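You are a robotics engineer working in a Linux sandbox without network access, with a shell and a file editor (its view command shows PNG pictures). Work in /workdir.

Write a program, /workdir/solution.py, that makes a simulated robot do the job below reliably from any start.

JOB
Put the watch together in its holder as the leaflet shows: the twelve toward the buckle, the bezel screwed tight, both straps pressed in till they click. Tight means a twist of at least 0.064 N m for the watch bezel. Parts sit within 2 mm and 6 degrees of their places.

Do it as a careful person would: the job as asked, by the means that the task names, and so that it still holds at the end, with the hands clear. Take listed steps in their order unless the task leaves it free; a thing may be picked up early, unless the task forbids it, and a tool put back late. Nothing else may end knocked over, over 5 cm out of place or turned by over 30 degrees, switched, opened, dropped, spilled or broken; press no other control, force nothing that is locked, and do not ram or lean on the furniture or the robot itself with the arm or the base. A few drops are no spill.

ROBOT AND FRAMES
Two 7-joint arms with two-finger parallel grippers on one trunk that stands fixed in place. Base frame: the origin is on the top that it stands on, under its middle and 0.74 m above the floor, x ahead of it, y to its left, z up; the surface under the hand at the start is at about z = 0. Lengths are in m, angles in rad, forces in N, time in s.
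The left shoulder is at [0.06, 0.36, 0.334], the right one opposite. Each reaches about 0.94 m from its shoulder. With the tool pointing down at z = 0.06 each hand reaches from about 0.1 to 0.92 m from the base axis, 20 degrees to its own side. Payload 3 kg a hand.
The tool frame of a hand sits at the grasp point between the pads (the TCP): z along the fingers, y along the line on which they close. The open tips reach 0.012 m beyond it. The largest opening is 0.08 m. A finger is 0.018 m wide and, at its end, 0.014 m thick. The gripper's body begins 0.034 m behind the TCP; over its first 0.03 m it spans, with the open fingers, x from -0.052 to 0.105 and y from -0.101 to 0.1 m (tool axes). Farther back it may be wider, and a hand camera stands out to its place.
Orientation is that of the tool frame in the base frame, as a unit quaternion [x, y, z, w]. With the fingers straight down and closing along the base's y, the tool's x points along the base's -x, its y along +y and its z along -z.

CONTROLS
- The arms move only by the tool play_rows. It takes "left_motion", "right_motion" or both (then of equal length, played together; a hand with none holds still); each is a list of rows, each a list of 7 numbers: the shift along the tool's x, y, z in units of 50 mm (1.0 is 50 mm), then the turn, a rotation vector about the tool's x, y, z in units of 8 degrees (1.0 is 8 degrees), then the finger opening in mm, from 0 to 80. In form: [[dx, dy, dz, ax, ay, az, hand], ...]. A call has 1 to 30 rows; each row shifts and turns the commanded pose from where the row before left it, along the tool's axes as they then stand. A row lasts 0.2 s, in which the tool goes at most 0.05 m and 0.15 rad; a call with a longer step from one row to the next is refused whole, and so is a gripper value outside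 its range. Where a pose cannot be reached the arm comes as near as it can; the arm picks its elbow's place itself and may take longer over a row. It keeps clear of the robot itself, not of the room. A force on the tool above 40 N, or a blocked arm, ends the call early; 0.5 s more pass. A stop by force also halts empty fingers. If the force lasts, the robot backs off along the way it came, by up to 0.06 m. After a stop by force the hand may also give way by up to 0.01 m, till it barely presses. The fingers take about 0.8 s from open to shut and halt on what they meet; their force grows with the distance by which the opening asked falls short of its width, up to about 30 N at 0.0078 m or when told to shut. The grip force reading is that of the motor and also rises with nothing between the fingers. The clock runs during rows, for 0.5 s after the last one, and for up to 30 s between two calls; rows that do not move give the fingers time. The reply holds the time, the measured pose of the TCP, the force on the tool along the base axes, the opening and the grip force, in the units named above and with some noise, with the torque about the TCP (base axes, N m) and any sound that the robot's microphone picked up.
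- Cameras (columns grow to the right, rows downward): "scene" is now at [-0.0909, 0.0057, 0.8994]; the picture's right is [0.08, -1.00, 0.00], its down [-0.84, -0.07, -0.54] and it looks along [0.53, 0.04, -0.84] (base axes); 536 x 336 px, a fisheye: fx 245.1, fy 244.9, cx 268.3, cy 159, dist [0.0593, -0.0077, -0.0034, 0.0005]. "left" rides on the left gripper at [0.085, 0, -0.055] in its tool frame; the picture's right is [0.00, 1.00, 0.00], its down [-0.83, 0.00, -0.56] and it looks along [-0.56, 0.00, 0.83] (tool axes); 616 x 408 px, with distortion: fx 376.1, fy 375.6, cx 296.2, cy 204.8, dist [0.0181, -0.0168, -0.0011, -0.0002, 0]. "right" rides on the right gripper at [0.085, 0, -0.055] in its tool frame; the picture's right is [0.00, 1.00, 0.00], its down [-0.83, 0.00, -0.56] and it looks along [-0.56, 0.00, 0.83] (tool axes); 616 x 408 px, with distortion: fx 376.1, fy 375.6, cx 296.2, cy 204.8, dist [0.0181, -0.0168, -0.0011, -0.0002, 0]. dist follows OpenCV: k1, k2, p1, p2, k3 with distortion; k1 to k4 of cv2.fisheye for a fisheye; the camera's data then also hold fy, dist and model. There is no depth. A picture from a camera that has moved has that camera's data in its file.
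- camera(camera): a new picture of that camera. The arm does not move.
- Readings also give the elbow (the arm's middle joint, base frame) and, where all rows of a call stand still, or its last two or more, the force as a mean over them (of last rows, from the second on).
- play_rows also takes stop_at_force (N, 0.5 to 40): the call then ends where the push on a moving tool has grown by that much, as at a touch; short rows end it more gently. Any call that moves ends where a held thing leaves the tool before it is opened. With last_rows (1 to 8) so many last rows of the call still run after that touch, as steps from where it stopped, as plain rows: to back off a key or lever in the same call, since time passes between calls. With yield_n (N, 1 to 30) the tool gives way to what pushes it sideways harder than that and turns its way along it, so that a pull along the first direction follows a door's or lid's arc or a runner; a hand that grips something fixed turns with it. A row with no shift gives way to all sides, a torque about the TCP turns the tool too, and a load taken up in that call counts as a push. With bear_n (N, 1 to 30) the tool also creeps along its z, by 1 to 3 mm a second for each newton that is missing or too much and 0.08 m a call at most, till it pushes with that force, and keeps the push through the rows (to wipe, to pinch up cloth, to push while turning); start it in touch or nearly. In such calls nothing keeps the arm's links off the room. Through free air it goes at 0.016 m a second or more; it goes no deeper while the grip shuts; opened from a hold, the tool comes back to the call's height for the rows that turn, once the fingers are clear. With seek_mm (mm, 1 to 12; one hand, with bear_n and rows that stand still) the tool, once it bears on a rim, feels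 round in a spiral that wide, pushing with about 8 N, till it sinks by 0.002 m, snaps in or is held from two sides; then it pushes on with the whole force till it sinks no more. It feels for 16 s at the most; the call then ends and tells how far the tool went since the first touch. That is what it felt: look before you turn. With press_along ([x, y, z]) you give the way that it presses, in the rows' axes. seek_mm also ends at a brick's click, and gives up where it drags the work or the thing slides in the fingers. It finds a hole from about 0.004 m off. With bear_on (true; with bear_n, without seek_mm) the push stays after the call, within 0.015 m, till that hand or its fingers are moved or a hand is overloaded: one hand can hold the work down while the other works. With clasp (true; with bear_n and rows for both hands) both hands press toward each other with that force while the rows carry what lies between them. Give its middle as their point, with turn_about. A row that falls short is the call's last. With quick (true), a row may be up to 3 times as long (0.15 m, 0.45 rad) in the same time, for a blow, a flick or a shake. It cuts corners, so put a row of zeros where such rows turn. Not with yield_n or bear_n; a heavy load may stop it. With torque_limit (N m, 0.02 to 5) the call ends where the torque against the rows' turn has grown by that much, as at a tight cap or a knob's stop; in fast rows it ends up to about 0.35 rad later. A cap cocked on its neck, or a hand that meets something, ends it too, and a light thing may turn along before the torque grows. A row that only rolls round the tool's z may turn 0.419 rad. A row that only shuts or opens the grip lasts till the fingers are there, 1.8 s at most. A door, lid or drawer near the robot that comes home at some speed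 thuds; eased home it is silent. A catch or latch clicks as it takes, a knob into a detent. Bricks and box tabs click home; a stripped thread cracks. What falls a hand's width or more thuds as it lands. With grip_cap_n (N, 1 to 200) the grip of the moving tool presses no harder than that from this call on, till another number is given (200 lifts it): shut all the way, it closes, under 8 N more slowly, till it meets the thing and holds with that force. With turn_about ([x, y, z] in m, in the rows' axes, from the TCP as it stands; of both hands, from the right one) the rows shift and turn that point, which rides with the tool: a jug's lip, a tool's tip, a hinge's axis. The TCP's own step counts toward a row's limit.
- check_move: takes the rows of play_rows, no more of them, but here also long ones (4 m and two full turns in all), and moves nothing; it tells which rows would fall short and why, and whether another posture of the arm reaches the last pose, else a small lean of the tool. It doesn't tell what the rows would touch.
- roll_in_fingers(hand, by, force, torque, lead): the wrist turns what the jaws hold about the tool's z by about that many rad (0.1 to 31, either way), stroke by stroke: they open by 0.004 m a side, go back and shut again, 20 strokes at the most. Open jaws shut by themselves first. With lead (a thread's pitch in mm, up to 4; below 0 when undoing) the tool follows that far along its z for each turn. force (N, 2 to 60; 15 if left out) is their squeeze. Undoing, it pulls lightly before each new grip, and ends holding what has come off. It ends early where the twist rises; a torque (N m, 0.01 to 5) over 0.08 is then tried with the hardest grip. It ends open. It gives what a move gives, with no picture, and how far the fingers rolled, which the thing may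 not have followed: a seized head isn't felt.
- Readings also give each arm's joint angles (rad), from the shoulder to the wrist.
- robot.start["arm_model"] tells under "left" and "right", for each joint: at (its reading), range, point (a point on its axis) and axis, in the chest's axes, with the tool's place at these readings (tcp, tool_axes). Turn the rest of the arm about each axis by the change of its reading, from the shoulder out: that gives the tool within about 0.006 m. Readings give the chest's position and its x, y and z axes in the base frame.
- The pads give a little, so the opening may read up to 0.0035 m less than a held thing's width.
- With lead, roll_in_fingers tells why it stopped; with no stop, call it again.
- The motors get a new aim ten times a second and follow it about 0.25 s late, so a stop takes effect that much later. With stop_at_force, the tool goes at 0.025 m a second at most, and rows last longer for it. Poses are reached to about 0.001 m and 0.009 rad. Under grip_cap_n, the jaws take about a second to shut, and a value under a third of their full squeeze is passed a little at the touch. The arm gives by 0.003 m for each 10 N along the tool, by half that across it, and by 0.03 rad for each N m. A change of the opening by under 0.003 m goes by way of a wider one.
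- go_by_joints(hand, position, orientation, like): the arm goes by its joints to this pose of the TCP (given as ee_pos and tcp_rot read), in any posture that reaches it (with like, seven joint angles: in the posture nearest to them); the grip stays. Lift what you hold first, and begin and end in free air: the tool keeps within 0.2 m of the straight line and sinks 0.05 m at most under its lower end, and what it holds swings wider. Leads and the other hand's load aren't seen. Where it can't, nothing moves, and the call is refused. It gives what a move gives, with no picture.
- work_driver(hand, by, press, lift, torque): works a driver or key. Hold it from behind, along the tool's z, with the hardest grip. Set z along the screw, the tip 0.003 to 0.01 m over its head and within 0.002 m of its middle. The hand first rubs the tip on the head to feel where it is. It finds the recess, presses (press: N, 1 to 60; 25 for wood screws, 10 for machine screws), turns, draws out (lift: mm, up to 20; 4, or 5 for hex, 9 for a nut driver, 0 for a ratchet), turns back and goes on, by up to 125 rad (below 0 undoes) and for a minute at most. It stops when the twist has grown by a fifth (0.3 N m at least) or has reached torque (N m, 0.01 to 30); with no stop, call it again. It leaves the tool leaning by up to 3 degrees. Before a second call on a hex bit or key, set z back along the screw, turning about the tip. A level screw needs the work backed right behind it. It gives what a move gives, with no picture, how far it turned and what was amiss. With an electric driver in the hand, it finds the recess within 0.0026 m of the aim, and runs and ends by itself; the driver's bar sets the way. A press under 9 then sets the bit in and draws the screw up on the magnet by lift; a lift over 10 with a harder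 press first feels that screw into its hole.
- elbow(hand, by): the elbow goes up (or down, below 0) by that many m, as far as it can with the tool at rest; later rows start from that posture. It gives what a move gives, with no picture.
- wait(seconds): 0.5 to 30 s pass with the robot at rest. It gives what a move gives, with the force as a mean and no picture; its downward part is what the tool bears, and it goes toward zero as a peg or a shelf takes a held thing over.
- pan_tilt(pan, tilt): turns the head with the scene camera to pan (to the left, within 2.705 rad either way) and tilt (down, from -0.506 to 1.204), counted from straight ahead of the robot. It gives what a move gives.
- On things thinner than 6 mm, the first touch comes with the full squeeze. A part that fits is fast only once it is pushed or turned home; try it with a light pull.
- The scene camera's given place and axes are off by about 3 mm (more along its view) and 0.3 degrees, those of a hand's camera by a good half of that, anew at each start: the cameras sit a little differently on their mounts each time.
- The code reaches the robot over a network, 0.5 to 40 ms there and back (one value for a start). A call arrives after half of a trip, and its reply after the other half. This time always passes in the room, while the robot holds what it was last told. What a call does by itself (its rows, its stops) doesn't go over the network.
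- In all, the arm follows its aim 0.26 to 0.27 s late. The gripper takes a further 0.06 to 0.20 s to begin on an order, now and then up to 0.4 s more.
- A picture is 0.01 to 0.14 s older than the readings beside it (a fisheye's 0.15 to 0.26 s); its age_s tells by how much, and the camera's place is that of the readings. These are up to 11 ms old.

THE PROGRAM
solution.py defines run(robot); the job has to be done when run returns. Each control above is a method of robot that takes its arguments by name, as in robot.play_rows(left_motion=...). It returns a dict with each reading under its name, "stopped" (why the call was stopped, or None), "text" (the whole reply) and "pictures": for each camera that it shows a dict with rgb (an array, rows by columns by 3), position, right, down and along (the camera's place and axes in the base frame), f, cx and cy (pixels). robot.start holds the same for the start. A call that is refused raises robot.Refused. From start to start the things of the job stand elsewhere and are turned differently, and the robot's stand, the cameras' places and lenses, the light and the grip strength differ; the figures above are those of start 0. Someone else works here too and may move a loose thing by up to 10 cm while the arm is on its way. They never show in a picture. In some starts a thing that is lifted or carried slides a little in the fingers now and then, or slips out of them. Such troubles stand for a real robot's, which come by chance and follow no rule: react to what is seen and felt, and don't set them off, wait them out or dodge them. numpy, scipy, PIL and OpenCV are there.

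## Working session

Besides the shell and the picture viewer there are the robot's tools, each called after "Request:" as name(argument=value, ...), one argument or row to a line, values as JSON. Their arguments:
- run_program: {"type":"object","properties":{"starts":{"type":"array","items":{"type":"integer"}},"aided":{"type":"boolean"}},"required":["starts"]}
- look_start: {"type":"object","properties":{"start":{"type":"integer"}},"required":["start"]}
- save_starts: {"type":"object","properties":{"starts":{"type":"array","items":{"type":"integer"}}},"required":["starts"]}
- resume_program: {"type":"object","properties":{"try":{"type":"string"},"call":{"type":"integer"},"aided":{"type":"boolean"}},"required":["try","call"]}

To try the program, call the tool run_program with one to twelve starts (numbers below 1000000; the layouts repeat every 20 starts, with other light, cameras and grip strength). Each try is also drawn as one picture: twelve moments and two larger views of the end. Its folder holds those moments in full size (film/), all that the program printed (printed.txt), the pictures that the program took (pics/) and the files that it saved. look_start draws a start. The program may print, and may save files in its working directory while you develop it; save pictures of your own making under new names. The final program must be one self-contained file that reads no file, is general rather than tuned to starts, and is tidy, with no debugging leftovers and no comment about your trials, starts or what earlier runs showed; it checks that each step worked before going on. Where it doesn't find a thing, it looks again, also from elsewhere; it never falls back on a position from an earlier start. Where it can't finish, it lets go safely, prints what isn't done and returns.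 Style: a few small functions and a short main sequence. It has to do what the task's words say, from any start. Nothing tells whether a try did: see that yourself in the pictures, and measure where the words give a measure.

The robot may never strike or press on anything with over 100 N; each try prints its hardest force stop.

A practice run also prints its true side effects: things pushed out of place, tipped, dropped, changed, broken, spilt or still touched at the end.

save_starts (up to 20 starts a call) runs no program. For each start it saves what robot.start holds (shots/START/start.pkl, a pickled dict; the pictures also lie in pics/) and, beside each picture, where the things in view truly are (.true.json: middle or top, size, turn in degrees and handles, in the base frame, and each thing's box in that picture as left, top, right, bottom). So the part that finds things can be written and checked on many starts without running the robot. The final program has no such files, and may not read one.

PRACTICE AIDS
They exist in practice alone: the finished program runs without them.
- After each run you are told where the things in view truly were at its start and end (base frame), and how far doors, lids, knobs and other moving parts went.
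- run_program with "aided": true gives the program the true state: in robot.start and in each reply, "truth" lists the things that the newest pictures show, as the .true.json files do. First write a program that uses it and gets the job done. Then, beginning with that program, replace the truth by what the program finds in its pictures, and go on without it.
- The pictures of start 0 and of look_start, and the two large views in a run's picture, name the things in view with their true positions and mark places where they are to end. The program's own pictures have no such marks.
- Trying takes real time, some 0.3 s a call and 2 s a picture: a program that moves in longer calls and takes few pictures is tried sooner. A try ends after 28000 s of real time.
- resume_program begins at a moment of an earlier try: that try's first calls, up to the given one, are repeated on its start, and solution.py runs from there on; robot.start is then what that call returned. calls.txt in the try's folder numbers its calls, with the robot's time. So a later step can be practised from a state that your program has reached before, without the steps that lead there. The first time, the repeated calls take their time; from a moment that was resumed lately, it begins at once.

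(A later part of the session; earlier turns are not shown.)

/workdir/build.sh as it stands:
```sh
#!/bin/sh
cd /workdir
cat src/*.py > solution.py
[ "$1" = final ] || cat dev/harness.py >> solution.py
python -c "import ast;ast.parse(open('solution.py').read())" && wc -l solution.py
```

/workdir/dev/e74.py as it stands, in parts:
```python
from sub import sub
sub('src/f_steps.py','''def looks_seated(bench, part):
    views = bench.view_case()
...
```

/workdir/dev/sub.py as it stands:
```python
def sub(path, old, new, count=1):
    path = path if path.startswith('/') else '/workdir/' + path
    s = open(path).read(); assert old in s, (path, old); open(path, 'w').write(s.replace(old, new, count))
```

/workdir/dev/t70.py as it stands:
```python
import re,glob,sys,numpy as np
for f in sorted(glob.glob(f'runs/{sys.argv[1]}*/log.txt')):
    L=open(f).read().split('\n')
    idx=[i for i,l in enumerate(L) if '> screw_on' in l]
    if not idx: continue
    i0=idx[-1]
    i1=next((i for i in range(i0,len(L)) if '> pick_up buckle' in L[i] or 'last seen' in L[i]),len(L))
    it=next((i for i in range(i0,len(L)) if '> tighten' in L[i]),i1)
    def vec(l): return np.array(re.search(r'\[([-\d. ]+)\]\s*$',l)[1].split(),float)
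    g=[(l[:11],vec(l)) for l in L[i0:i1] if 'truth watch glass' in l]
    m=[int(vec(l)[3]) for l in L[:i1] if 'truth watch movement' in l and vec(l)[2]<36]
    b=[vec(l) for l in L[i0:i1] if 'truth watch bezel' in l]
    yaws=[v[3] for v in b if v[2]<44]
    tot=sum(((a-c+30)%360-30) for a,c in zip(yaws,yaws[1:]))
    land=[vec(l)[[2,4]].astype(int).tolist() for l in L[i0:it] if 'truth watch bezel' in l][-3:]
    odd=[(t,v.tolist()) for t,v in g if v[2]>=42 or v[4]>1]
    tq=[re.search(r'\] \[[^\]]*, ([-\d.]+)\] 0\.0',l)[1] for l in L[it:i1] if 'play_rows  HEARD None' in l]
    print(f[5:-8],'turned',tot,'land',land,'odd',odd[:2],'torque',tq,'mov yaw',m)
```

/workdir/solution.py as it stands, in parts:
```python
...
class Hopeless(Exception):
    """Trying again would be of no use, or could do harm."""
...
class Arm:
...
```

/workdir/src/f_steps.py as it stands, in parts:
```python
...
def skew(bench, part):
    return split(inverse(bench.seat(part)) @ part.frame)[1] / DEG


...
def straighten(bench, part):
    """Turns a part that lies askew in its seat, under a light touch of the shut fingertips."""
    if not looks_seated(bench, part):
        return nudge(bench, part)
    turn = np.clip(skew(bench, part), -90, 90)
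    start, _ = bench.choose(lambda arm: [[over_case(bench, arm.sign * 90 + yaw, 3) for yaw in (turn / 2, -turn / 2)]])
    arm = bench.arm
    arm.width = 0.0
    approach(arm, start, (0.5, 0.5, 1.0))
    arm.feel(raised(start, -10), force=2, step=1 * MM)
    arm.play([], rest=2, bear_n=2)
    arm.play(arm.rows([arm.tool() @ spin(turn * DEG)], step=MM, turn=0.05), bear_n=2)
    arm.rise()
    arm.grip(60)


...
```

Request:
run_program(
  starts=[204,205,201,203,206,210,219,214],
  aided=true,
)

```text
start 204: the program ran to its end; ended at 94 s after 75 calls; force stops 0; side effects: none; picture: runs/075_start204/film.png
truly, at the start (base frame, m): watch movement middle [0.203, 0.15, 0.026], turned -115.0 degrees; watch bezel middle [0.143, -0.118, 0.027], turned -90.0 degrees; buckle strap middle [0.267, -0.063, 0.024], turned -90.0 degrees; long watch strap middle [0.267, 0.161, 0.023], turned -90.0 degrees; watch leaflet middle [0.436, 0.111, 0.133], turned -83.0 degrees
truly, at the end (base frame, m): watch movement middle [0.138, 0.05, 0.035], turned -92.0 degrees; watch bezel middle [0.143, -0.118, 0.027], turned -90.0 degrees; buckle strap middle [0.267, -0.063, 0.024], turned -90.0 degrees; long watch strap middle [0.267, 0.161, 0.023], turned -90.0 degrees
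SKEW 4
The watch is together.
calls 75 robot s 94 real s 162

start 205: the program ran to its end; ended at 193 s after 172 calls; force stops 0; side effects: none; picture: runs/075_start205/film.png
truly, at the start (base frame, m): watch movement middle [0.203, 0.15, 0.026], turned -115.0 degrees; watch bezel middle [0.143, -0.118, 0.027], turned -90.0 degrees; buckle strap middle [0.267, -0.063, 0.024], turned -90.0 degrees; long watch strap middle [0.267, 0.161, 0.023], turned -90.0 degrees; watch leaflet middle [0.451, 0.04, 0.133], turned -99.0 degrees; watch board middle [0.188, 0.05, 0.018], turned -90.0 degrees; open watch case middle [0.136, 0.05, 0.035], turned -90.0 degrees
truly, at the end (base frame, m): watch movement middle [0.138, 0.051, 0.035], turned -92.0 degrees; watch bezel middle [0.143, -0.118, 0.027], turned -90.0 degrees; buckle strap middle [0.267, -0.063, 0.024], turned -90.0 degrees; long watch strap middle [0.267, 0.161, 0.023], turned -90.0 degrees
SKEW -50
The watch is together.
calls 172 robot s 193 real s 308

start 201: the program ran to its end; ended at 148 s after 128 calls; force stops 0; side effects: none; picture: runs/075_start201/film.png
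truly, at the start (base frame, m): watch movement middle [0.303, 0.1, 0.026], turned -115.0 degrees; watch bezel middle [0.243, -0.168, 0.027], turned -90.0 degrees; buckle strap middle [0.367, -0.113, 0.024], turned -90.0 degrees; long watch strap middle [0.367, 0.111, 0.023], turned -90.0 degrees; watch leaflet middle [0.527, -0.091, 0.133], turned -89.0 degrees; cloth basket middle [0.423, -0.5, 0.04], turned -90.0 degrees; purple display cloth middle [0.487, -0.548, 0.034]; pink polishing cloth middle [0.341, -0.484, 0.04]
truly, at the end (base frame, m): watch movement middle [0.238, 0.001, 0.035], turned -89.0 degrees; watch bezel middle [0.243, -0.168, 0.027], turned -90.0 degrees; buckle strap middle [0.367, -0.113, 0.024], turned -90.0 degrees; long watch strap middle [0.367, 0.111, 0.023], turned -90.0 degrees
SKEW 30
The watch is together.
calls 128 robot s 148 real s 239

start 203: the program ran to its end; ended at 182 s after 177 calls; force stops 0; side effects: none; picture: runs/075_start203/film.png
truly, at the start (base frame, m): watch movement middle [0.253, 0.2, 0.026], turned -115.0 degrees; watch bezel middle [0.193, -0.068, 0.027], turned -90.0 degrees; buckle strap middle [0.317, -0.013, 0.024], turned -90.0 degrees; long watch strap middle [0.317, 0.211, 0.023], turned -90.0 degrees; watch leaflet middle [0.473, 0.01, 0.133], turned -87.0 degrees; watch board middle [0.238, 0.1, 0.018], turned -90.0 degrees; open watch case middle [0.186, 0.1, 0.035], turned -90.0 degrees
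truly, at the end (base frame, m): watch movement middle [0.188, 0.101, 0.035], turned -89.0 degrees; watch bezel middle [0.193, -0.068, 0.027], turned -90.0 degrees; buckle strap middle [0.317, -0.013, 0.024], turned -90.0 degrees; long watch strap middle [0.317, 0.211, 0.023], turned -90.0 degrees
SKEW 12
The watch is together.
calls 177 robot s 182 real s 302

start 206: the program ran to its end; ended at 109 s after 98 calls; force stops 0; side effects: none; picture: runs/075_start206/film.png
truly, at the start (base frame, m): watch movement middle [0.253, 0.15, 0.026], turned -115.0 degrees; watch bezel middle [0.193, -0.118, 0.027], turned -90.0 degrees; buckle strap middle [0.317, -0.063, 0.024], turned -90.0 degrees; long watch strap middle [0.317, 0.161, 0.023], turned -90.0 degrees; watch leaflet middle [0.524, 0.062, 0.133], turned -89.0 degrees
truly, at the end (base frame, m): watch movement middle [0.188, 0.051, 0.035], turned -88.0 degrees; watch bezel middle [0.193, -0.118, 0.027], turned -90.0 degrees; buckle strap middle [0.317, -0.063, 0.024], turned -90.0 degrees; long watch strap middle [0.317, 0.161, 0.023], turned -90.0 degrees
SKEW 6
The watch is together.
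calls 98 robot s 109 real s 184

start 210: the program ran to its end; ended at 114 s after 100 calls; force stops 0; side effects: none; picture: runs/075_start210/film.png
truly, at the start (base frame, m): watch movement middle [0.303, 0.25, 0.026], turned -115.0 degrees; watch bezel middle [0.243, -0.018, 0.027], turned -90.0 degrees; buckle strap middle [0.367, 0.037, 0.024], turned -90.0 degrees; long watch strap middle [0.367, 0.261, 0.023], turned -90.0 degrees; watch leaflet middle [0.558, 0.08, 0.133], turned -83.0 degrees; open watch case middle [0.236, 0.15, 0.035], turned -90.0 degrees; watch board middle [0.288, 0.15, 0.018], turned -90.0 degrees
truly, at the end (base frame, m): watch movement middle [0.238, 0.15, 0.035], turned -89.0 degrees; watch bezel middle [0.243, -0.018, 0.027], turned -90.0 degrees; buckle strap middle [0.367, 0.037, 0.024], turned -90.0 degrees; long watch strap middle [0.367, 0.261, 0.023], turned -90.0 degrees
SKEW 6
The watch is together.
calls 100 robot s 114 real s 188

start 219: the program ran to its end; ended at 121 s after 106 calls; force stops 0; side effects: none; picture: runs/075_start219/film.png
truly, at the start (base frame, m): watch movement middle [0.253, 0.1, 0.026], turned -115.0 degrees; watch bezel middle [0.193, -0.168, 0.027], turned -90.0 degrees; buckle strap middle [0.317, -0.113, 0.024], turned -90.0 degrees; long watch strap middle [0.317, 0.111, 0.023], turned -90.0 degrees; watch leaflet middle [0.501, -0.048, 0.133], turned -98.0 degrees; watch board middle [0.238, 0.0, 0.018], turned -90.0 degrees; open watch case middle [0.186, 0.0, 0.035], turned -90.0 degrees; cloth basket middle [0.373, -0.5, 0.04], turned -90.0 degrees; pink polishing cloth middle [0.291, -0.484, 0.04]
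truly, at the end (base frame, m): watch movement middle [0.188, 0.001, 0.035], turned -91.0 degrees; watch bezel middle [0.193, -0.168, 0.027], turned -90.0 degrees; buckle strap middle [0.317, -0.113, 0.024], turned -90.0 degrees; long watch strap middle [0.317, 0.111, 0.023], turned -90.0 degrees
SKEW -6
The watch is together.
calls 106 robot s 121 real s 204

start 214: the program ran to its end; ended at 195 s after 196 calls; force stops 0; side effects: none; picture: runs/075_start214/film.png
truly, at the start (base frame, m): watch movement middle [0.303, 0.3, 0.026], turned -115.0 degrees; watch bezel middle [0.243, 0.032, 0.027], turned -90.0 degrees; buckle strap middle [0.367, 0.087, 0.024], turned -90.0 degrees; long watch strap middle [0.367, 0.311, 0.023], turned -90.0 degrees; watch leaflet middle [0.53, 0.145, 0.133], turned -86.0 degrees; watch board middle [0.288, 0.2, 0.018], turned -90.0 degrees; open watch case middle [0.236, 0.2, 0.035], turned -90.0 degrees
truly, at the end (base frame, m): watch movement middle [0.238, 0.2, 0.035], turned -90.0 degrees; watch bezel middle [0.243, 0.032, 0.027], turned -90.0 degrees; buckle strap middle [0.367, 0.087, 0.024], turned -90.0 degrees; long watch strap middle [0.367, 0.311, 0.023], turned -90.0 degrees
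SKEW -50
The watch is together.
calls 196 robot s 195 real s 320
```

```bash
cd /workdir; for s in 205 201 203 206 210 219 214; do echo == $s; awk '/> drop_in movement/{f=1} f' runs/075_start$s/log.txt | awk '/looks_seated/{f=1} f' | grep -E "truth watch movement|> straighten|> nudge|  feel |hardest|DIAL_INSET" | sed -E 's/ +/ /g; s/moved.*\] \[/[/' | cut -c1-130 | uniq; done | head -120
```

```text
== 205
[ 79 95s] fit DIAL_INSET [ 137.8 50.7 31.8 0. 0. -140.1] q=0.92 [ 0. 0. -2.2] q0=0.85
[ 79 95s] > straighten movement
[ 84 98s] fit DIAL_INSET [ 137.8 50.6 31.6 0. 0. -139.9] q=0.92 [ 0. 0. -1.8] q0=0.84
[ 91 107s] feel right 1 calls, err [-0.4 1. -3.8] at [137.2 50.7 49.5 -0.1 0.1 64.9] True
[ 93 112s] truth watch movement [ 138. 51. 34. -115. 0.]
[100 118s] fit DIAL_INSET [ 138.3 51.1 31.8 0. 0. -114.9] q=0.91 [ 0. 0. -1.2] q0=0.83
[100 118s] > straighten movement
[105 121s] fit DIAL_INSET [ 138.4 51.1 31.7 0. 0. -115. ] q=0.92 [ 0. 0. -1.5] q0=0.84
[112 130s] feel right 1 calls, err [-0.1 -0.7 -3.6] at [139.1 50.2 49.5 0.1 -0.1 76.9] True
[114 134s] truth watch movement [ 138. 51. 34. -103. 0.]
[121 139s] fit DIAL_INSET [ 137.8 50.9 31.8 0. 0. -102.5] q=0.91 [ 0. 0. -0.9] q0=0.86
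[121 139s] > straighten movement
[126 142s] fit DIAL_INSET [ 137.9 50.8 32. 0. 0. -102.5] q=0.90 [ 0. 0. -0.9] q0=0.86
[130 148s] feel right 1 calls, err [-0.7 -0.2 -3.5] at [138.5 50.9 49.6 0.2 -0. 83.4] True
[132 151s] truth watch movement [138. 51. 34. -96. 0.]
[139 156s] fit DIAL_INSET [138.2 51.2 31.6 0. 0. -96.5] q=0.91 [ 0. 0. 0.9] q0=0.80
[139 156s] > straighten movement
[144 159s] fit DIAL_INSET [138.2 50.9 31.9 0. 0. -96.5] q=0.92 [ 0. 0. 1.1] q0=0.84
[161 178s] feel right 1 calls, err [-0.6 -0.7 -3.5] at [138.9 50.7 49.6 -0.1 0.2 86.4] True
[163 180s] truth watch movement [138. 51. 34. -92. 0.]
[170 186s] fit DIAL_INSET [138. 50.9 32. 0. 0. -91.1] q=0.91 [ 0. 0. -1.7] q0=0.83
== 201
[ 68 87s] fit DIAL_INSET [238.1 0.4 31.9 0. 0. -59. ] q=0.93 [ 0. 0. 3.] q0=0.87
[ 68 87s] > straighten movement
[ 73 90s] fit DIAL_INSET [238.1 0.4 31.7 0. 0. -58.7] q=0.93 [ 0. 0. 3.3] q0=0.87
[ 79 98s] feel right 1 calls, err [ 0.5 -0.6 -3.7] at [238.8 -0.7 49.6 0.1 -0.2 105.7] True
[ 81 102s] truth watch movement [238. 1. 34. -77. 0.]
[ 88 107s] fit DIAL_INSET [238.2 1. 31.8 0. 0. -76.9] q=0.92 [ 0. 0. 1.8] q0=0.79
[ 88 107s] > straighten movement
[ 93 110s] fit DIAL_INSET [238. 0.9 31.9 0. 0. -77.4] q=0.93 [ 0. 0. 1.3] q0=0.84
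[ 98 117s] feel right 1 calls, err [-1. -0.5 -3.4] at [238.4 1.1 49.5 -0.1 0.1 96.3] True
[100 120s] truth watch movement [238. 1. 35. -85. 0.]
[107 125s] fit DIAL_INSET [238.1 1. 32. 0. 0. -84.3] q=0.92 [ 0. 0. -1.6] q0=0.78
[107 125s] > straighten movement
[112 128s] fit DIAL_INSET [238.1 1.3 31.6 0. 0. -83.7] q=0.92 [ 0. 0. -1.] q0=0.77
[117 135s] feel right 1 calls, err [ 0.1 -0.2 -3.5] at [ 238.4 0.1 49.4 0. 0. 93.4] True
[119 138s] truth watch movement [238. 1. 34. -89. 0.]
[126 143s] fit DIAL_INSET [238. 1.1 31.8 0. 0. -88.9] q=0.92 [ 0. 0. 1.8] q0=0.79
== 203
[ 76 88s] fit DIAL_INSET [187.8 100.7 31.8 0. 0. -75.8] q=0.92 [ 0. 0. 2.3] q0=0.85
[ 76 88s] > straighten movement
[ 81 91s] fit DIAL_INSET [187.9 100.9 31.6 0. 0. -75.4] q=0.92 [ 0. 0. 2.6] q0=0.85
[ 85 96s] feel right 1 calls, err [ 1.1 0. -3.8] at [188.1 99.1 49.5 -0.1 -0.1 97.4] True
[ 87 99s] truth watch movement [188. 101. 34. -82. 0.]
[ 94 105s] fit DIAL_INSET [188.4 101.1 32. 0. 0. -82.3] q=0.93 [ 0. 0. 0.2] q0=0.85
[ 94 105s] > straighten movement
[ 99 108s] fit DIAL_INSET [188.3 101.2 31.8 0. 0. -82.7] q=0.92 [ 0. 0. 3.6] q0=0.83
[104 114s] feel right 1 calls, err [ 0.1 0.3 -3.4] at [187.8 100.4 49.4 0.1 -0.1 93.9] True
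[106 117s] truth watch movement [188. 101. 34. -85. 0.]
[113 122s] fit DIAL_INSET [188.3 101.1 31.9 0. 0. -84.6] q=0.92 [ 0. 0. 1.9] q0=0.86
[113 122s] > straighten movement
[118 125s] fit DIAL_INSET [188.3 101.3 31.7 0. 0. -85. ] q=0.92 [ 0. 0. 1.3] q0=0.84
[125 133s] feel right 1 calls, err [ 0.5 -0. -3.9] at [188.1 100. 49.7 0.2 -0.1 92.4] True
[127 136s] truth watch movement [188. 101. 34. -87. 0.]
[134 141s] fit DIAL_INSET [188.3 101.4 31.8 0. 0. -86.7] q=0.91 [ 0. 0. -0.2] q0=0.80
[134 141s] > straighten movement
[139 144s] fit DIAL_INSET [188.2 101.2 32.2 0. 0. -86.3] q=0.92 [ 0. 0. 0.3] q0=0.84
[145 151s] feel right 1 calls, err [-0.8 -0.2 -3.1] at [ 188.3 101.2 49.4 0.1 0.1 92.1] True
[154 158s] fit DIAL_INSET [187.9 101.1 31.9 0. 0. -87.6] q=0.91 [ 0. 0. 2.9] q0=0.80
[154 158s] > straighten movement
[159 161s] fit DIAL_INSET [188.1 101.4 31.9 0. 0. -86.9] q=0.92 [ 0. 0. -0.4] q0=0.82
[166 170s] feel right 1 calls, err [-0.1 -0.2 -3.5] at [188.2 100.7 49.5 -0. 0.2 91.9] True
[169 173s] truth watch movement [188. 101. 35. -89. 0.]
[175 177s] fit DIAL_INSET [187.7 101.5 31.9 0. 0. -87.5] q=0.91 [ 0. 0. -0.8] q0=0.78
== 206
[ 75 85s] fit DIAL_INSET [187.8 50.1 31.7 0. 0. -82.4] q=0.91 [ 0. 0. -0.4] q0=0.89
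[ 75 85s] > straighten movement
[ 80 88s] fit DIAL_INSET [188. 50.1 31.9 0. 0. -82.3] q=0.90 [ 0. 0. -0.4] q0=0.88
[ 87 96s] feel right 1 calls, err [-0.3 0.2 -3.3] at [ 187.8 49.9 49.5 0.2 0. 93.7] True
[ 89 98s] truth watch movement [188. 51. 34. -88. 0.]
[ 96 103s] fit DIAL_INSET [187.9 50.4 32.1 0. 0. -88.3] q=0.91 [ 0. 0. 1.9] q0=0.86
== 210
[ 79 91s] fit DIAL_INSET [238.4 150.5 31.7 0. 0. -84.5] q=0.93 [ 0. 0. 1.4] q0=0.91
[ 79 91s] > straighten movement
[ 84 94s] fit DIAL_INSET [238.2 150.2 32. 0. 0. -84.5] q=0.93 [ 0. 0. 1.6] q0=0.91
[ 89 102s] feel right 1 calls, err [-0.7 -1.3 -3.3] at [239.3 150.5 49.5 -0.1 0.1 92.7] True
[ 91 104s] truth watch movement [238. 150. 35. -89. 0.]
[ 98 109s] fit DIAL_INSET [238.1 150.3 31.3 0. 0. -88.4] q=0.93 [ 0. 0. 1.8] q0=0.92
== 219
[ 66 82s] fit DIAL_INSET [188.1 0.5 31.8 0. 0. -95.1] q=0.93 [ 0. 0. -1.] q0=0.82
[ 66 82s] > straighten movement
[ 71 84s] fit DIAL_INSET [188.1 0.3 32.1 0. 0. -94.9] q=0.93 [ 0. 0. -0.7] q0=0.86
[ 76 91s] feel right 1 calls, err [ 0.4 -0.2 -3.3] at [188.2 -0.8 49.6 -0.2 0.1 87.5] True
[ 78 93s] truth watch movement [188. 1. 35. -92. 0.]
[ 85 98s] fit DIAL_INSET [188.1 0.8 31.7 0. 0. -92.3] q=0.92 [ 0. 0. 1.4] q0=0.81
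[ 85 98s] > straighten movement
[ 90 102s] fit DIAL_INSET [188.1 0.5 31.8 0. 0. -92.4] q=0.93 [ 0. 0. 1.3] q0=0.82
[ 95 108s] feel right 1 calls, err [-0.9 0.3 -3.6] at [187.7 0.6 49.5 -0.2 0. 88.9] True
[104 115s] fit DIAL_INSET [188. 0.9 31.8 0. 0. -91.2] q=0.93 [ 0. 0. 2.2] q0=0.78
== 214
[ 93 96s] fit DIAL_INSET [ 238.1 200.2 32. 0. 0. -136.3] q=0.89 [ 0. 0. -2.2] q0=0.82
[ 93 96s] > straighten movement
[ 98 99s] fit DIAL_INSET [ 238.2 200.4 32. 0. 0. -136.1] q=0.89 [ 0. 0. -2.1] q0=0.82
[115 117s] feel right 1 calls, err [-1.1 -1.3 -3.4] at [239.7 200.3 49.5 -0. -0.2 66.6] True
[117 122s] truth watch movement [ 238. 201. 34. -108. 0.]
[124 128s] fit DIAL_INSET [ 238.5 200.7 32.2 0. 0. -108.5] q=0.88 [ 0. 0. 0.9] q0=0.78
[124 128s] > straighten movement
[129 130s] fit DIAL_INSET [ 238.4 200.8 31.9 0. 0. -108.7] q=0.90 [ 0. 0. 0.7] q0=0.82
[140 142s] feel right 1 calls, err [-0. -0.3 -3.3] at [238.4 200.1 49.3 0.2 -0. 80.5] True
[142 145s] truth watch movement [238. 201. 35. -97. 0.]
[149 150s] fit DIAL_INSET [238.3 200.7 31.9 0. 0. -97.3] q=0.88 [ 0. 0. 0.1] q0=0.84
[149 150s] > straighten movement
[154 153s] fit DIAL_INSET [238.3 200.6 32.1 0. 0. -97. ] q=0.88 [ 0. 0. 0.4] q0=0.84
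[162 163s] feel right 1 calls, err [-0.2 0.1 -3.1] at [237.9 200.4 49.4 0.1 -0.2 86.3] True
[164 165s] truth watch movement [238. 201. 34. -93. 0.]
[171 171s] fit DIAL_INSET [238.3 200.5 32. 0. 0. -93.9] q=0.89 [ 0. 0. -0.4] q0=0.83
[171 171s] > straighten movement
[176 173s] fit DIAL_INSET [238.2 200.8 31.8 0. 0. -93.5] q=0.89 [ 0. 0. -0.1] q0=0.83
[185 183s] feel right 1 calls, err [-0.3 0.3 -3.5] at [237.7 200.4 49.5 -0.1 -0.1 87.7] True
[187 186s] truth watch movement [238. 201. 34. -90. 0.]
[194 191s] fit DIAL_INSET [238.1 200.5 31.6 0. 0. -90.3] q=0.88 [ 0. 0. -1.] q0=0.85
```

```bash
cd /workdir/dev; cat > e75.py <<'EOF'
from sub import sub
sub('src/f_steps.py','''under a light touch of the shut fingertips."""
    if not''','''under a light touch of the shut fingertips. It follows them about half way."""
    if not''')
sub('src/f_steps.py','np.clip(skew(bench, part), -90, 90)','np.clip(1.6 * skew(bench, part), -90, 90)')
EOF
python e75.py; cd ..; awk 'length>130 {print FILENAME":"FNR": "length": "$0}' src/*.py
cat > dev/exp_timeout.py <<'EOF'

# ======== time limit for practice
_T0, _play = _time.time(), Arm.play
def _play2(self, *a, **k):
    if _time.time() - _T0 > 1700: raise Hopeless('experiment timed out')
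    return _play(self, *a, **k)
Arm.play = _play2
EOF
cp -r src dev/src_v9; ./build.sh; cat dev/exp_timeout.py >> solution.py
```

```text
1283 solution.py
```

Request:
run_program(
  starts=[324,214,321,322,323,325,326,328,330,334,339,344],
  aided=true,
)

```text
start 324: the program ran to its end; ended at 481 s after 384 calls; force stops 0; side effects: none; picture: runs/076_start324/film.png
truly, at the start (base frame, m): movement spacer ring middle [0.143, 0.215, 0.025], turned -90.0 degrees; watch movement middle [0.203, 0.15, 0.026], turned -115.0 degrees; watch bezel middle [0.143, -0.118, 0.027], turned -90.0 degrees; buckle strap middle [0.267, -0.063, 0.024], turned -90.0 degrees; long watch strap middle [0.267, 0.161, 0.023], turned -90.0 degrees; watch leaflet middle [0.436, 0.111, 0.133], turned -83.0 degrees
truly, at the end (base frame, m): watch movement middle [0.138, 0.05, 0.034], turned -93.0 degrees; dial rim middle [0.139, 0.05, 0.038], turned -91.0 degrees; watch glass middle [0.138, 0.05, 0.04], turned -143.0 degrees; watch bezel middle [0.138, 0.05, 0.04], turned -87.0 degrees; buckle strap middle [0.137, -0.02, 0.034], turned -91.0 degrees; long watch strap middle [0.139, 0.128, 0.033], turned -91.0 degrees
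bezel: it seized before the end of its thread
bezel: it seized before the end of its thread
The watch is together.
calls 384 robot s 481 real s 860

start 214: the program ran to its end; ended at 508 s after 452 calls; force stops 0; side effects: none; picture: runs/076_start214/film.png
truly, at the start (base frame, m): watch movement middle [0.303, 0.3, 0.026], turned -115.0 degrees; watch bezel middle [0.243, 0.032, 0.027], turned -90.0 degrees; buckle strap middle [0.367, 0.087, 0.024], turned -90.0 degrees; long watch strap middle [0.367, 0.311, 0.023], turned -90.0 degrees; watch leaflet middle [0.53, 0.145, 0.133], turned -86.0 degrees; watch board middle [0.288, 0.2, 0.018], turned -90.0 degrees; open watch case middle [0.236, 0.2, 0.035], turned -90.0 degrees
truly, at the end (base frame, m): watch bezel middle [0.238, 0.2, 0.04], turned -90.0 degrees; buckle strap middle [0.237, 0.13, 0.034], turned -91.0 degrees; long watch strap middle [0.238, 0.278, 0.033], turned -90.0 degrees
dial rim: it slipped out of the fingers
dial rim: it slipped out of the fingers
long strap: it slipped out of the fingers
The watch is together.
calls 452 robot s 508 real s 862

start 321: the program ran to its end; ended at 459 s after 367 calls; force stops 0; side effects: none; picture: runs/076_start321/film.png
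truly, at the start (base frame, m): watch movement middle [0.303, 0.1, 0.026], turned -115.0 degrees; watch bezel middle [0.243, -0.168, 0.027], turned -90.0 degrees; buckle strap middle [0.367, -0.113, 0.024], turned -90.0 degrees; long watch strap middle [0.367, 0.111, 0.023], turned -90.0 degrees; watch leaflet middle [0.527, -0.091, 0.133], turned -89.0 degrees; pink polishing cloth middle [0.341, -0.484, 0.04]; cloth basket middle [0.423, -0.5, 0.04], turned -90.0 degrees; watch board middle [0.288, 0.0, 0.018], turned -90.0 degrees; open watch case middle [0.236, 0.0, 0.035], turned -90.0 degrees
truly, at the end (base frame, m): watch movement middle [0.237, -0.001, 0.034], turned -92.0 degrees; dial rim middle [0.237, -0.001, 0.038], turned -91.0 degrees; watch glass middle [0.237, 0.0, 0.04], turned -90.0 degrees; watch bezel middle [0.237, 0.0, 0.04], turned -91.0 degrees; buckle strap middle [0.236, -0.07, 0.034], turned -92.0 degrees; long watch strap middle [0.238, 0.078, 0.033], turned -90.0 degrees
The watch is together.
calls 367 robot s 459 real s 735

start 322: the program ran to its end; ended at 437 s after 352 calls; force stops 0; side effects: none; picture: runs/076_start322/film.png
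truly, at the start (base frame, m): watch movement middle [0.303, 0.1, 0.026], turned -115.0 degrees; watch bezel middle [0.243, -0.168, 0.027], turned -90.0 degrees; buckle strap middle [0.367, -0.113, 0.024], turned -90.0 degrees; long watch strap middle [0.367, 0.111, 0.023], turned -90.0 degrees; watch leaflet middle [0.54, 0.043, 0.133], turned -91.0 degrees; cloth basket middle [0.423, -0.5, 0.04], turned -90.0 degrees; pink polishing cloth middle [0.341, -0.484, 0.04]; purple display cloth middle [0.487, -0.548, 0.034]; watch board middle [0.288, 0.0, 0.018], turned -90.0 degrees; open watch case middle [0.236, 0.0, 0.035], turned -90.0 degrees
truly, at the end (base frame, m): watch movement middle [0.238, 0.0, 0.034], turned -89.0 degrees; dial rim middle [0.238, 0.0, 0.038], turned -91.0 degrees; watch glass middle [0.238, 0.0, 0.04], turned -90.0 degrees; watch bezel middle [0.238, 0.0, 0.04], turned -88.0 degrees; buckle strap middle [0.238, -0.07, 0.034], turned -90.0 degrees; long watch strap middle [0.238, 0.078, 0.033], turned -91.0 degrees
The watch is together.
calls 352 robot s 437 real s 722

start 323: the program ran to its end; ended at 423 s after 337 calls; force stops 0; side effects: none; picture: runs/076_start323/film.png
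truly, at the start (base frame, m): watch movement middle [0.253, 0.2, 0.026], turned -115.0 degrees; watch bezel middle [0.193, -0.068, 0.027], turned -90.0 degrees; buckle strap middle [0.317, -0.013, 0.024], turned -90.0 degrees; long watch strap middle [0.317, 0.211, 0.023], turned -90.0 degrees; watch leaflet middle [0.473, 0.01, 0.133], turned -87.0 degrees; watch board middle [0.238, 0.1, 0.018], turned -90.0 degrees; open watch case middle [0.186, 0.1, 0.035], turned -90.0 degrees
truly, at the end (base frame, m): watch movement middle [0.187, 0.101, 0.034], turned -89.0 degrees; watch bezel middle [0.188, 0.101, 0.04], turned -90.0 degrees; buckle strap middle [0.189, 0.031, 0.034], turned -89.0 degrees; long watch strap middle [0.188, 0.179, 0.033], turned -90.0 degrees
The watch is together.
calls 337 robot s 423 real s 733

start 325: the program ran to its end; ended at 419 s after 351 calls; force stops 0; side effects: none; picture: runs/076_start325/film.png
truly, at the start (base frame, m): watch movement middle [0.203, 0.15, 0.026], turned -115.0 degrees; watch bezel middle [0.143, -0.118, 0.027], turned -90.0 degrees; buckle strap middle [0.267, -0.063, 0.024], turned -90.0 degrees; long watch strap middle [0.267, 0.161, 0.023], turned -90.0 degrees; watch leaflet middle [0.451, 0.04, 0.133], turned -99.0 degrees
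truly, at the end (base frame, m): watch movement middle [0.138, 0.05, 0.034], turned -92.0 degrees; dial rim middle [0.138, 0.05, 0.038], turned -92.0 degrees; watch glass middle [0.138, 0.051, 0.04], turned -91.0 degrees; watch bezel middle [0.138, 0.051, 0.04], turned -91.0 degrees; buckle strap middle [0.137, -0.019, 0.034], turned -91.0 degrees; long watch strap middle [0.139, 0.129, 0.033], turned -90.0 degrees
The watch is together.
calls 351 robot s 419 real s 738

start 326: the program ran to its end; ended at 389 s after 304 calls; force stops 0; side effects: none; picture: runs/076_start326/film.png
truly, at the start (base frame, m): watch movement middle [0.253, 0.15, 0.026], turned -115.0 degrees; watch bezel middle [0.193, -0.118, 0.027], turned -90.0 degrees; buckle strap middle [0.317, -0.063, 0.024], turned -90.0 degrees; long watch strap middle [0.317, 0.161, 0.023], turned -90.0 degrees; watch leaflet middle [0.524, 0.062, 0.133], turned -89.0 degrees
truly, at the end (base frame, m): watch movement middle [0.188, 0.051, 0.034], turned -92.0 degrees; dial rim middle [0.188, 0.051, 0.038], turned -92.0 degrees; watch glass middle [0.188, 0.05, 0.04], turned -92.0 degrees; watch bezel middle [0.188, 0.05, 0.04], turned -91.0 degrees; buckle strap middle [0.187, -0.02, 0.034], turned -91.0 degrees; long watch strap middle [0.189, 0.128, 0.033], turned -90.0 degrees
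The watch is together.
calls 304 robot s 389 real s 689

start 328: the program ran to its end; ended at 413 s after 332 calls; force stops 0; side effects: none; picture: runs/076_start328/film.png
truly, at the start (base frame, m): watch movement middle [0.303, 0.2, 0.026], turned -115.0 degrees; watch bezel middle [0.243, -0.068, 0.027], turned -90.0 degrees; buckle strap middle [0.367, -0.013, 0.024], turned -90.0 degrees; long watch strap middle [0.367, 0.211, 0.023], turned -90.0 degrees; watch leaflet middle [0.552, 0.184, 0.133], turned -89.0 degrees; watch board middle [0.288, 0.1, 0.018], turned -90.0 degrees; open watch case middle [0.236, 0.1, 0.035], turned -90.0 degrees
truly, at the end (base frame, m): watch bezel middle [0.238, 0.1, 0.04], turned -90.0 degrees; buckle strap middle [0.237, 0.03, 0.034], turned -92.0 degrees; long watch strap middle [0.239, 0.178, 0.033], turned -91.0 degrees
The watch is together.
calls 332 robot s 413 real s 681

start 330: the program ran to its end; ended at 453 s after 376 calls; force stops 0; side effects: none; picture: runs/076_start330/film.png
truly, at the start (base frame, m): watch movement middle [0.303, 0.25, 0.026], turned -115.0 degrees; watch bezel middle [0.243, -0.018, 0.027], turned -90.0 degrees; buckle strap middle [0.367, 0.037, 0.024], turned -90.0 degrees; long watch strap middle [0.367, 0.261, 0.023], turned -90.0 degrees; watch leaflet middle [0.558, 0.08, 0.133], turned -83.0 degrees; watch board middle [0.288, 0.15, 0.018], turned -90.0 degrees; open watch case middle [0.236, 0.15, 0.035], turned -90.0 degrees
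truly, at the end (base frame, m): watch movement middle [0.238, 0.15, 0.034], turned -92.0 degrees; dial rim middle [0.238, 0.15, 0.038], turned -91.0 degrees; watch glass middle [0.238, 0.151, 0.04], turned -90.0 degrees; watch bezel middle [0.238, 0.15, 0.04], turned -90.0 degrees; buckle strap middle [0.237, 0.08, 0.034], turned -91.0 degrees; long watch strap middle [0.375, -0.083, 0.009], turned 88.0 degrees; watch board middle [0.288, 0.15, 0.018], turned -90.0 degrees; open watch case middle [0.236, 0.15, 0.035], turned -91.0 degrees; watch leaflet middle [0.558, 0.08, 0.133], turned -83.0 degrees
long strap: it slipped out of the fingers
Stopped: the left arm ran into something (stopped (right hand): the held thing left the tool; the commanded pose is now the measured one).
The hand could not be drawn back: it slipped out of the fingers.
Not done: long strap.
calls 376 robot s 453 real s 800

start 334: the program ran to its end; ended at 411 s after 353 calls; force stops 0; side effects: none; picture: runs/076_start334/film.png
truly, at the start (base frame, m): watch movement middle [0.303, 0.3, 0.026], turned -115.0 degrees; watch bezel middle [0.243, 0.032, 0.027], turned -90.0 degrees; buckle strap middle [0.367, 0.087, 0.024], turned -90.0 degrees; long watch strap middle [0.367, 0.311, 0.023], turned -90.0 degrees; watch leaflet middle [0.53, 0.145, 0.133], turned -86.0 degrees; watch board middle [0.288, 0.2, 0.018], turned -90.0 degrees; open watch case middle [0.236, 0.2, 0.035], turned -90.0 degrees; pink polishing cloth middle [0.341, -0.284, 0.04]; cloth basket middle [0.423, -0.3, 0.04], turned -90.0 degrees
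truly, at the end (base frame, m): watch bezel middle [0.238, 0.201, 0.04], turned -90.0 degrees; buckle strap middle [0.238, 0.131, 0.034], turned -90.0 degrees; long watch strap middle [0.239, 0.279, 0.033], turned -91.0 degrees
The watch is together.
calls 353 robot s 411 real s 733

start 339: the program ran to its end; ended at 513 s after 430 calls; force stops 0; side effects: none; picture: runs/076_start339/film.png
truly, at the start (base frame, m): watch movement middle [0.253, 0.1, 0.026], turned -115.0 degrees; watch bezel middle [0.193, -0.168, 0.027], turned -90.0 degrees; buckle strap middle [0.317, -0.113, 0.024], turned -90.0 degrees; long watch strap middle [0.317, 0.111, 0.023], turned -90.0 degrees; watch leaflet middle [0.501, -0.048, 0.133], turned -98.0 degrees
truly, at the end (base frame, m): watch movement middle [0.188, 0.0, 0.034], turned -90.0 degrees; dial rim middle [0.188, 0.001, 0.038], turned -90.0 degrees; watch glass middle [0.188, 0.001, 0.04], turned -90.0 degrees; watch bezel middle [0.188, 0.001, 0.04], turned -90.0 degrees; buckle strap middle [0.188, -0.069, 0.034], turned -90.0 degrees; long watch strap middle [0.189, 0.079, 0.033], turned -91.0 degrees
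The watch is together.
calls 430 robot s 513 real s 826

start 344: the program ran to its end; ended at 441 s after 375 calls; force stops 0; side effects: none; picture: runs/076_start344/film.png
truly, at the start (base frame, m): watch movement middle [0.203, 0.15, 0.026], turned -115.0 degrees; watch bezel middle [0.143, -0.118, 0.027], turned -90.0 degrees; buckle strap middle [0.267, -0.063, 0.024], turned -90.0 degrees; long watch strap middle [0.267, 0.161, 0.023], turned -90.0 degrees; watch leaflet middle [0.436, 0.111, 0.133], turned -83.0 degrees
truly, at the end (base frame, m): watch movement middle [0.138, 0.05, 0.034], turned -90.0 degrees; dial rim middle [0.138, 0.05, 0.038], turned -89.0 degrees; watch glass middle [0.138, 0.05, 0.04], turned -88.0 degrees; watch bezel middle [0.138, 0.05, 0.04], turned -89.0 degrees; buckle strap middle [0.139, -0.02, 0.034], turned -89.0 degrees; long watch strap middle [0.138, 0.128, 0.033], turned -91.0 degrees
The watch is together.
calls 375 robot s 441 real s 737
```

```bash
cd /workdir; awk '/> pick_up long/{f=1} f' runs/076_start330/log.txt | cut -c1-230 | grep -v settle | head -70; python dev/t70.py 076 | cut -c1-260; grep -c straighten runs/076*/log.txt
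```

```text
[293  357s] > pick_up long strap
[296  359s]   fit LONG_STRAP [367.4 208.1  19.8   0.5  -0.1  90. ] q=0.98 moved [ 0.2  0.5  0. ] [ 0.  0. -0.] q0=0.96
[297  363s]     feel right 1 calls, err [ 2.7  0.4 -3.2] at [364.1 228.9  30.9   0.1 -10.   90.1] 
[307  373s]     grip 0 0.0205 9.6 [0.5, 0.5, -0.6] [0.03, 0.01, 0.03] right [ 0.9  0.8  0.2  1.8 -0.5  0.6 -0.1]
[308  374s]         truth long watch strap [366. 261.  33. -91.   0.]
[308  374s]     feel right 1 calls, err [ 0.3  0.5  0.5] at [364.9 231.3  37.7   0.2 -10.1  89.9] 
[308  374s] > press_in long strap
[308  374s] > lay_out long strap
[308  374s] > lay_down
[309  376s]         truth long watch strap [365. 259.  71. -91.   0.]
[311  378s]     play_rows stopped in row 7 (right hand): the held thing left the tool HEARD None [ 290.6  219.9   75.9] [-0.8, -0.1, -0.2] [-0.01, -0.02, -0.01] 0.0002 [ 1.   0.6  0.2  1.9 -0.5  0.6  0. ]
[311  378s]         truth long watch strap [328. 246.  11. -98. 179.]
[312  379s]     grip 32 0.032 0.1 [0.3, -0.9, 0.5] [0.03, -0.01, 0.0] right [ 1.   0.6  0.2  1.9 -0.5  0.6  0. ]
[312  379s] > is_clicked long strap
[318  382s]   fit CASE [238.  150.1  41.1   0.    0.  -90.8] q=0.74 moved [-0.2  0.   0.4] [ 0.  0.  0.] q0=0.74
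[318  382s]   fit LONG_STRAP [ 242.2  173.9   27.9    1.9    0.    90.9] q=0.28 moved [ 3.8 -1.2 -3.2] [ 1.9  0.   1.7] q0=-0.05
[318  382s] < is_clicked False
[323  386s]   fit LONG_STRAP [293.7 195.8  64.    5.3  -3.3  86.9] q=0.21 moved [ 2.1 -0.  -3.3] [ 4.9 -3.2 -2.4] q0=0.08
[323  386s]   fit LONG_STRAP [ 284.9  184.6   76.     3.9    0.5   85.5] q=0.37 moved [ -6.7 -11.3   8.6] [ 3.5  0.6 -3.7] q0=0.08
[323  386s] > search long strap
[323  386s] < search [320.4 194.    9.5  -0.6  -0.3  81.6] [320.5 194.2   9.6  -0.6  -0.2  81.6]
[328  390s]   fit LONG_STRAP [320.1 193.6   9.9  -0.6   0.2  81.7] q=0.97 moved [-0.3 -0.3  0.4] [-0.1  0.6  0. ] q0=0.94
[328  390s] > pick_up long strap
[331  392s]   fit LONG_STRAP [320.4 193.2   9.9  -0.6   0.2  81.6] q=0.98 moved [ 0.2 -0.5  0. ] [-0.  -0.  -0.1] q0=0.98
[332  396s]     play_rows stopped in row 21 (right hand): TOUCH HEARD None [ 320.3  217.7   21.3] [0.0, -0.3, 0.6] [-0.01, -0.02, -0.02] 0.0338 [ 0.9  0.8  0.3  1.8 -0.4  0.6 -0.1]
[332  396s]     feel right 1 calls, err [ 0.1  3.3 -2.2] at [320.3 217.7  21.3   0.2  -0.   81.7] True
[335  400s]     grip 0 0.0203 9.7 [-0.9, -0.4, -0.5] [0.02, -0.01, -0.02] right [ 0.9  0.8  0.3  1.8 -0.4  0.6 -0.1]
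[336  402s]         truth long watch strap [327. 247.  21. -98. 179.]
[336  402s]     feel right 1 calls, err [-0.6  0.4 -0.7] at [323.2 217.7  32.9   0.2  -0.   81.7] 
[336  402s] > press_in long strap
[336  402s] > lay_out long strap
[336  402s] > lay_down
[337  403s]         truth long watch strap [326. 247.  63. -98. 179.]
[339  405s]         truth long watch strap [240. 240.  67. -91. 180.]
[340  406s]         truth long watch strap [240. 240.  65. -91. 180.]
[341  410s]     play_rows stopped in row 18 (right hand): TOUCH HEARD None [ 240.4  210.5   43.9] [0.1, 0.2, 0.7] [-0.01, -0.01, 0.04] 0.0203 [ 0.9  0.6  0.3  2.  -0.4  0.5 -0. ]
[341  410s]         truth long watch strap [241. 240.  33. -91. 180.]
[341  410s]     feel right 1 calls, err [ 0.1 -1.6 -0.3] at [240.4 210.5  43.9   1.   -0.   89.4] True
[342  411s]     grip 32 0.0325 0.1 [-0.8, -0.7, 0.6] [-0.04, -0.01, 0.02] right [ 0.9  0.6  0.3  2.  -0.4  0.5 -0. ]
[343  412s] > is_clicked long strap
[349  416s]   fit CASE [238.1 150.   40.8   0.    0.  -90.8] q=0.74 moved [ 0.1 -0.1 -0.3] [ 0.  0.  0.] q0=0.73
[349  416s]   fit LONG_STRAP [ 240.8  172.4   30.8    1.4    0.1   90.6] q=0.75 moved [ 2.3 -2.6 -0. ] [ 1.4  0.   1.4] q0=0.25
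[349  416s] < is_clicked False
[350  416s]     CHECK ['right_motion'] right hand would fall short: row 2 (row 2: the arm would meet the robot's body; short by 0.036 m and 0.0 rad; no clear posture reaches the last pose from here; it does with the tool turned by
[352  417s]     CHECK ['right_motion'] right hand would fall short: row 2 (row 2: the arm would meet the robot's body; short by 0.036 m and 0.0 rad; no clear posture reaches the last pose from here; it does with the tool turned by
[353  417s]     CHECK ['right_motion'] right hand would fall short: row 3 (row 3: the arm would meet the robot's body; short by 0.01 m and 0.0 rad; no clear posture reaches the last pose from here; it does with the tool turned by 
[358  420s]   fit LONG_STRAP [240.3 187.   30.6   0.1  -1.5  89.2] q=0.99 moved [ 0.2  0.1 -0.7] [-0.1 -1.6 -0.1] q0=0.88
[358  420s] > pick_up long strap
[361  422s]   fit LONG_STRAP [240.5 186.5  30.6   0.1  -1.5  89.4] q=0.98 moved [ 0.2 -0.5  0. ] [-0.  -0.   0.1] q0=0.98
[362  425s]     feel right 1 calls, err [-0.5  0.6  0.2] at [240.1 211.6  38.3  -0.1  -0.2  89.5] 
[365  428s]     grip 0 0.0204 10.0 [0.3, 0.2, 0.1] [-0.04, 0.01, -0.02] right [ 0.9  0.7  0.3  2.  -0.4  0.5 -0. ]
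[366  430s]         truth long watch strap [241. 241.  43. -90. 179.]
[366  430s]     feel right 1 calls, err [ 0.1  0.4 -0.8] at [240.5 210.9  48.9  -0.1  -0.2  89. ] 
[366  430s] > press_in long strap
[366  430s]   fit STITCHES [238.8 187.1  30.7   0.1  -1.1  89.1] q=-0.25 moved [-1.5  0.   0.1] [ 0.   0.4 -0.1] q0=0.02
[366  430s] > turn_over long strap
[366  430s] > come
[367  435s]         truth long watch strap [242. 239. 355. -90. 179.]
[368  437s]         truth long watch strap [370.  29. 335. -89. 180.]
[368  437s]     right [ 0.8 -0.2  0.   2.3  0.   1.1 -0.7]
[368  437s] > present
[369  440s]     TEXT go_by_joints None ['heard: thud']
[369  440s]     go_by_joints  HEARD thud [370.1  -0.2 380. ] [0.8, -0.1, 0.5] [0.02, 0.02, 0.0] 0.0176 [ 0.1 -0.4  0.4  2.7  2.   1.3 -2.4]
[369  440s]         truth long watch strap [374. -11. 109.  91.  77.]
[369  440s]     right [ 0.1 -0.4  0.4  2.7  2.   1.3 -2.4]
[369  440s] > take_over long strap
[369  440s] > present
[370  441s]     go_by_joints stopped (right hand): the held thing left the tool HEARD thud [ 398.8  401.4  571. ] [0.0, -0.5, -0.1] [0.02, -0.02, -0.02] 0.0803 [ 0.3 -0.6 -0.3  2.  -0.1  1.7  0.1]
[370  441s]         truth long watch strap [375. -83.   9.  88.   7.]
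[372  444s] > come
076_start214 turned 721.0 land [[46, 0], [44, 0], [42, 0]] odd [] torque ['0.12'] mov yaw [-115, -90, -92]
076_start321 turned 721.0 land [[46, 2], [44, 0], [42, 1]] odd [('[169  194s]', [237.0, -4.0, 41.0, -89.0, 5.0])] torque ['0.14'] mov yaw [-115, -91, -93, -91, -93]
076_start322 turned 721.0 land [[48, 0], [44, 2], [42, 0]] odd [('[169  192s]', [238.0, -1.0, 42.0, -90.0, 2.0])] torque ['0.18'] mov yaw [-115, -89, -89]
076_start323 turned 721.0 land [[47, 0], [44, 0], [42, 0]] odd [] torque ['0.06'] mov yaw [-90]
076_start324 turned 721.0 land [[53, 2], [48, 2], [43, 1]] odd [('[150  176s]', [138.0, 46.0, 41.0, -89.0, 5.0]), ('[161  198s]', [138.0, 47.0, 41.0, -91.0, 5.0])] torque ['0.12', '0.2', '0.22', '0.26', '0.2', '0.22', '0.23', '0.27', '0.02', '0.22'] mov yaw [-
076_start325 turned 720.0 land [[53, 0], [47, 0], [43, 0]] odd [] torque ['0.07'] mov yaw [-90, -92, -91, -91, -91]
076_start326 turned 722.0 land [[47, 1], [44, 1], [42, 0]] odd [] torque ['0.05'] mov yaw [-115, -90, -92]
076_start328 turned 721.0 land [[47, 0], [45, 0], [43, 0]] odd [] torque ['0.11'] mov yaw [-90, -92]
076_start330 turned 719.0 land [[46, 0], [44, 0], [42, 0]] odd [] torque ['0.04'] mov yaw [-90, -92]
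076_start334 turned 721.0 land [[47, 0], [44, 0], [42, 0]] odd [] torque ['0.18'] mov yaw [-91, -89]
076_start339 turned 721.0 land [[54, 0], [46, 0], [43, 0]] odd [] torque ['0.1'] mov yaw [-115, -90]
076_start344 turned 721.0 land [[53, 0], [48, 0], [42, 0]] odd [] torque ['0.01'] mov yaw [-91]
runs/076_start214/log.txt:1
runs/076_start321/log.txt:0
runs/076_start322/log.txt:0
runs/076_start323/log.txt:0
runs/076_start324/log.txt:0
runs/076_start325/log.txt:0
runs/076_start326/log.txt:0
runs/076_start328/log.txt:0
runs/076_start330/log.txt:0
runs/076_start334/log.txt:0
runs/076_start339/log.txt:0
runs/076_start344/log.txt:0
```

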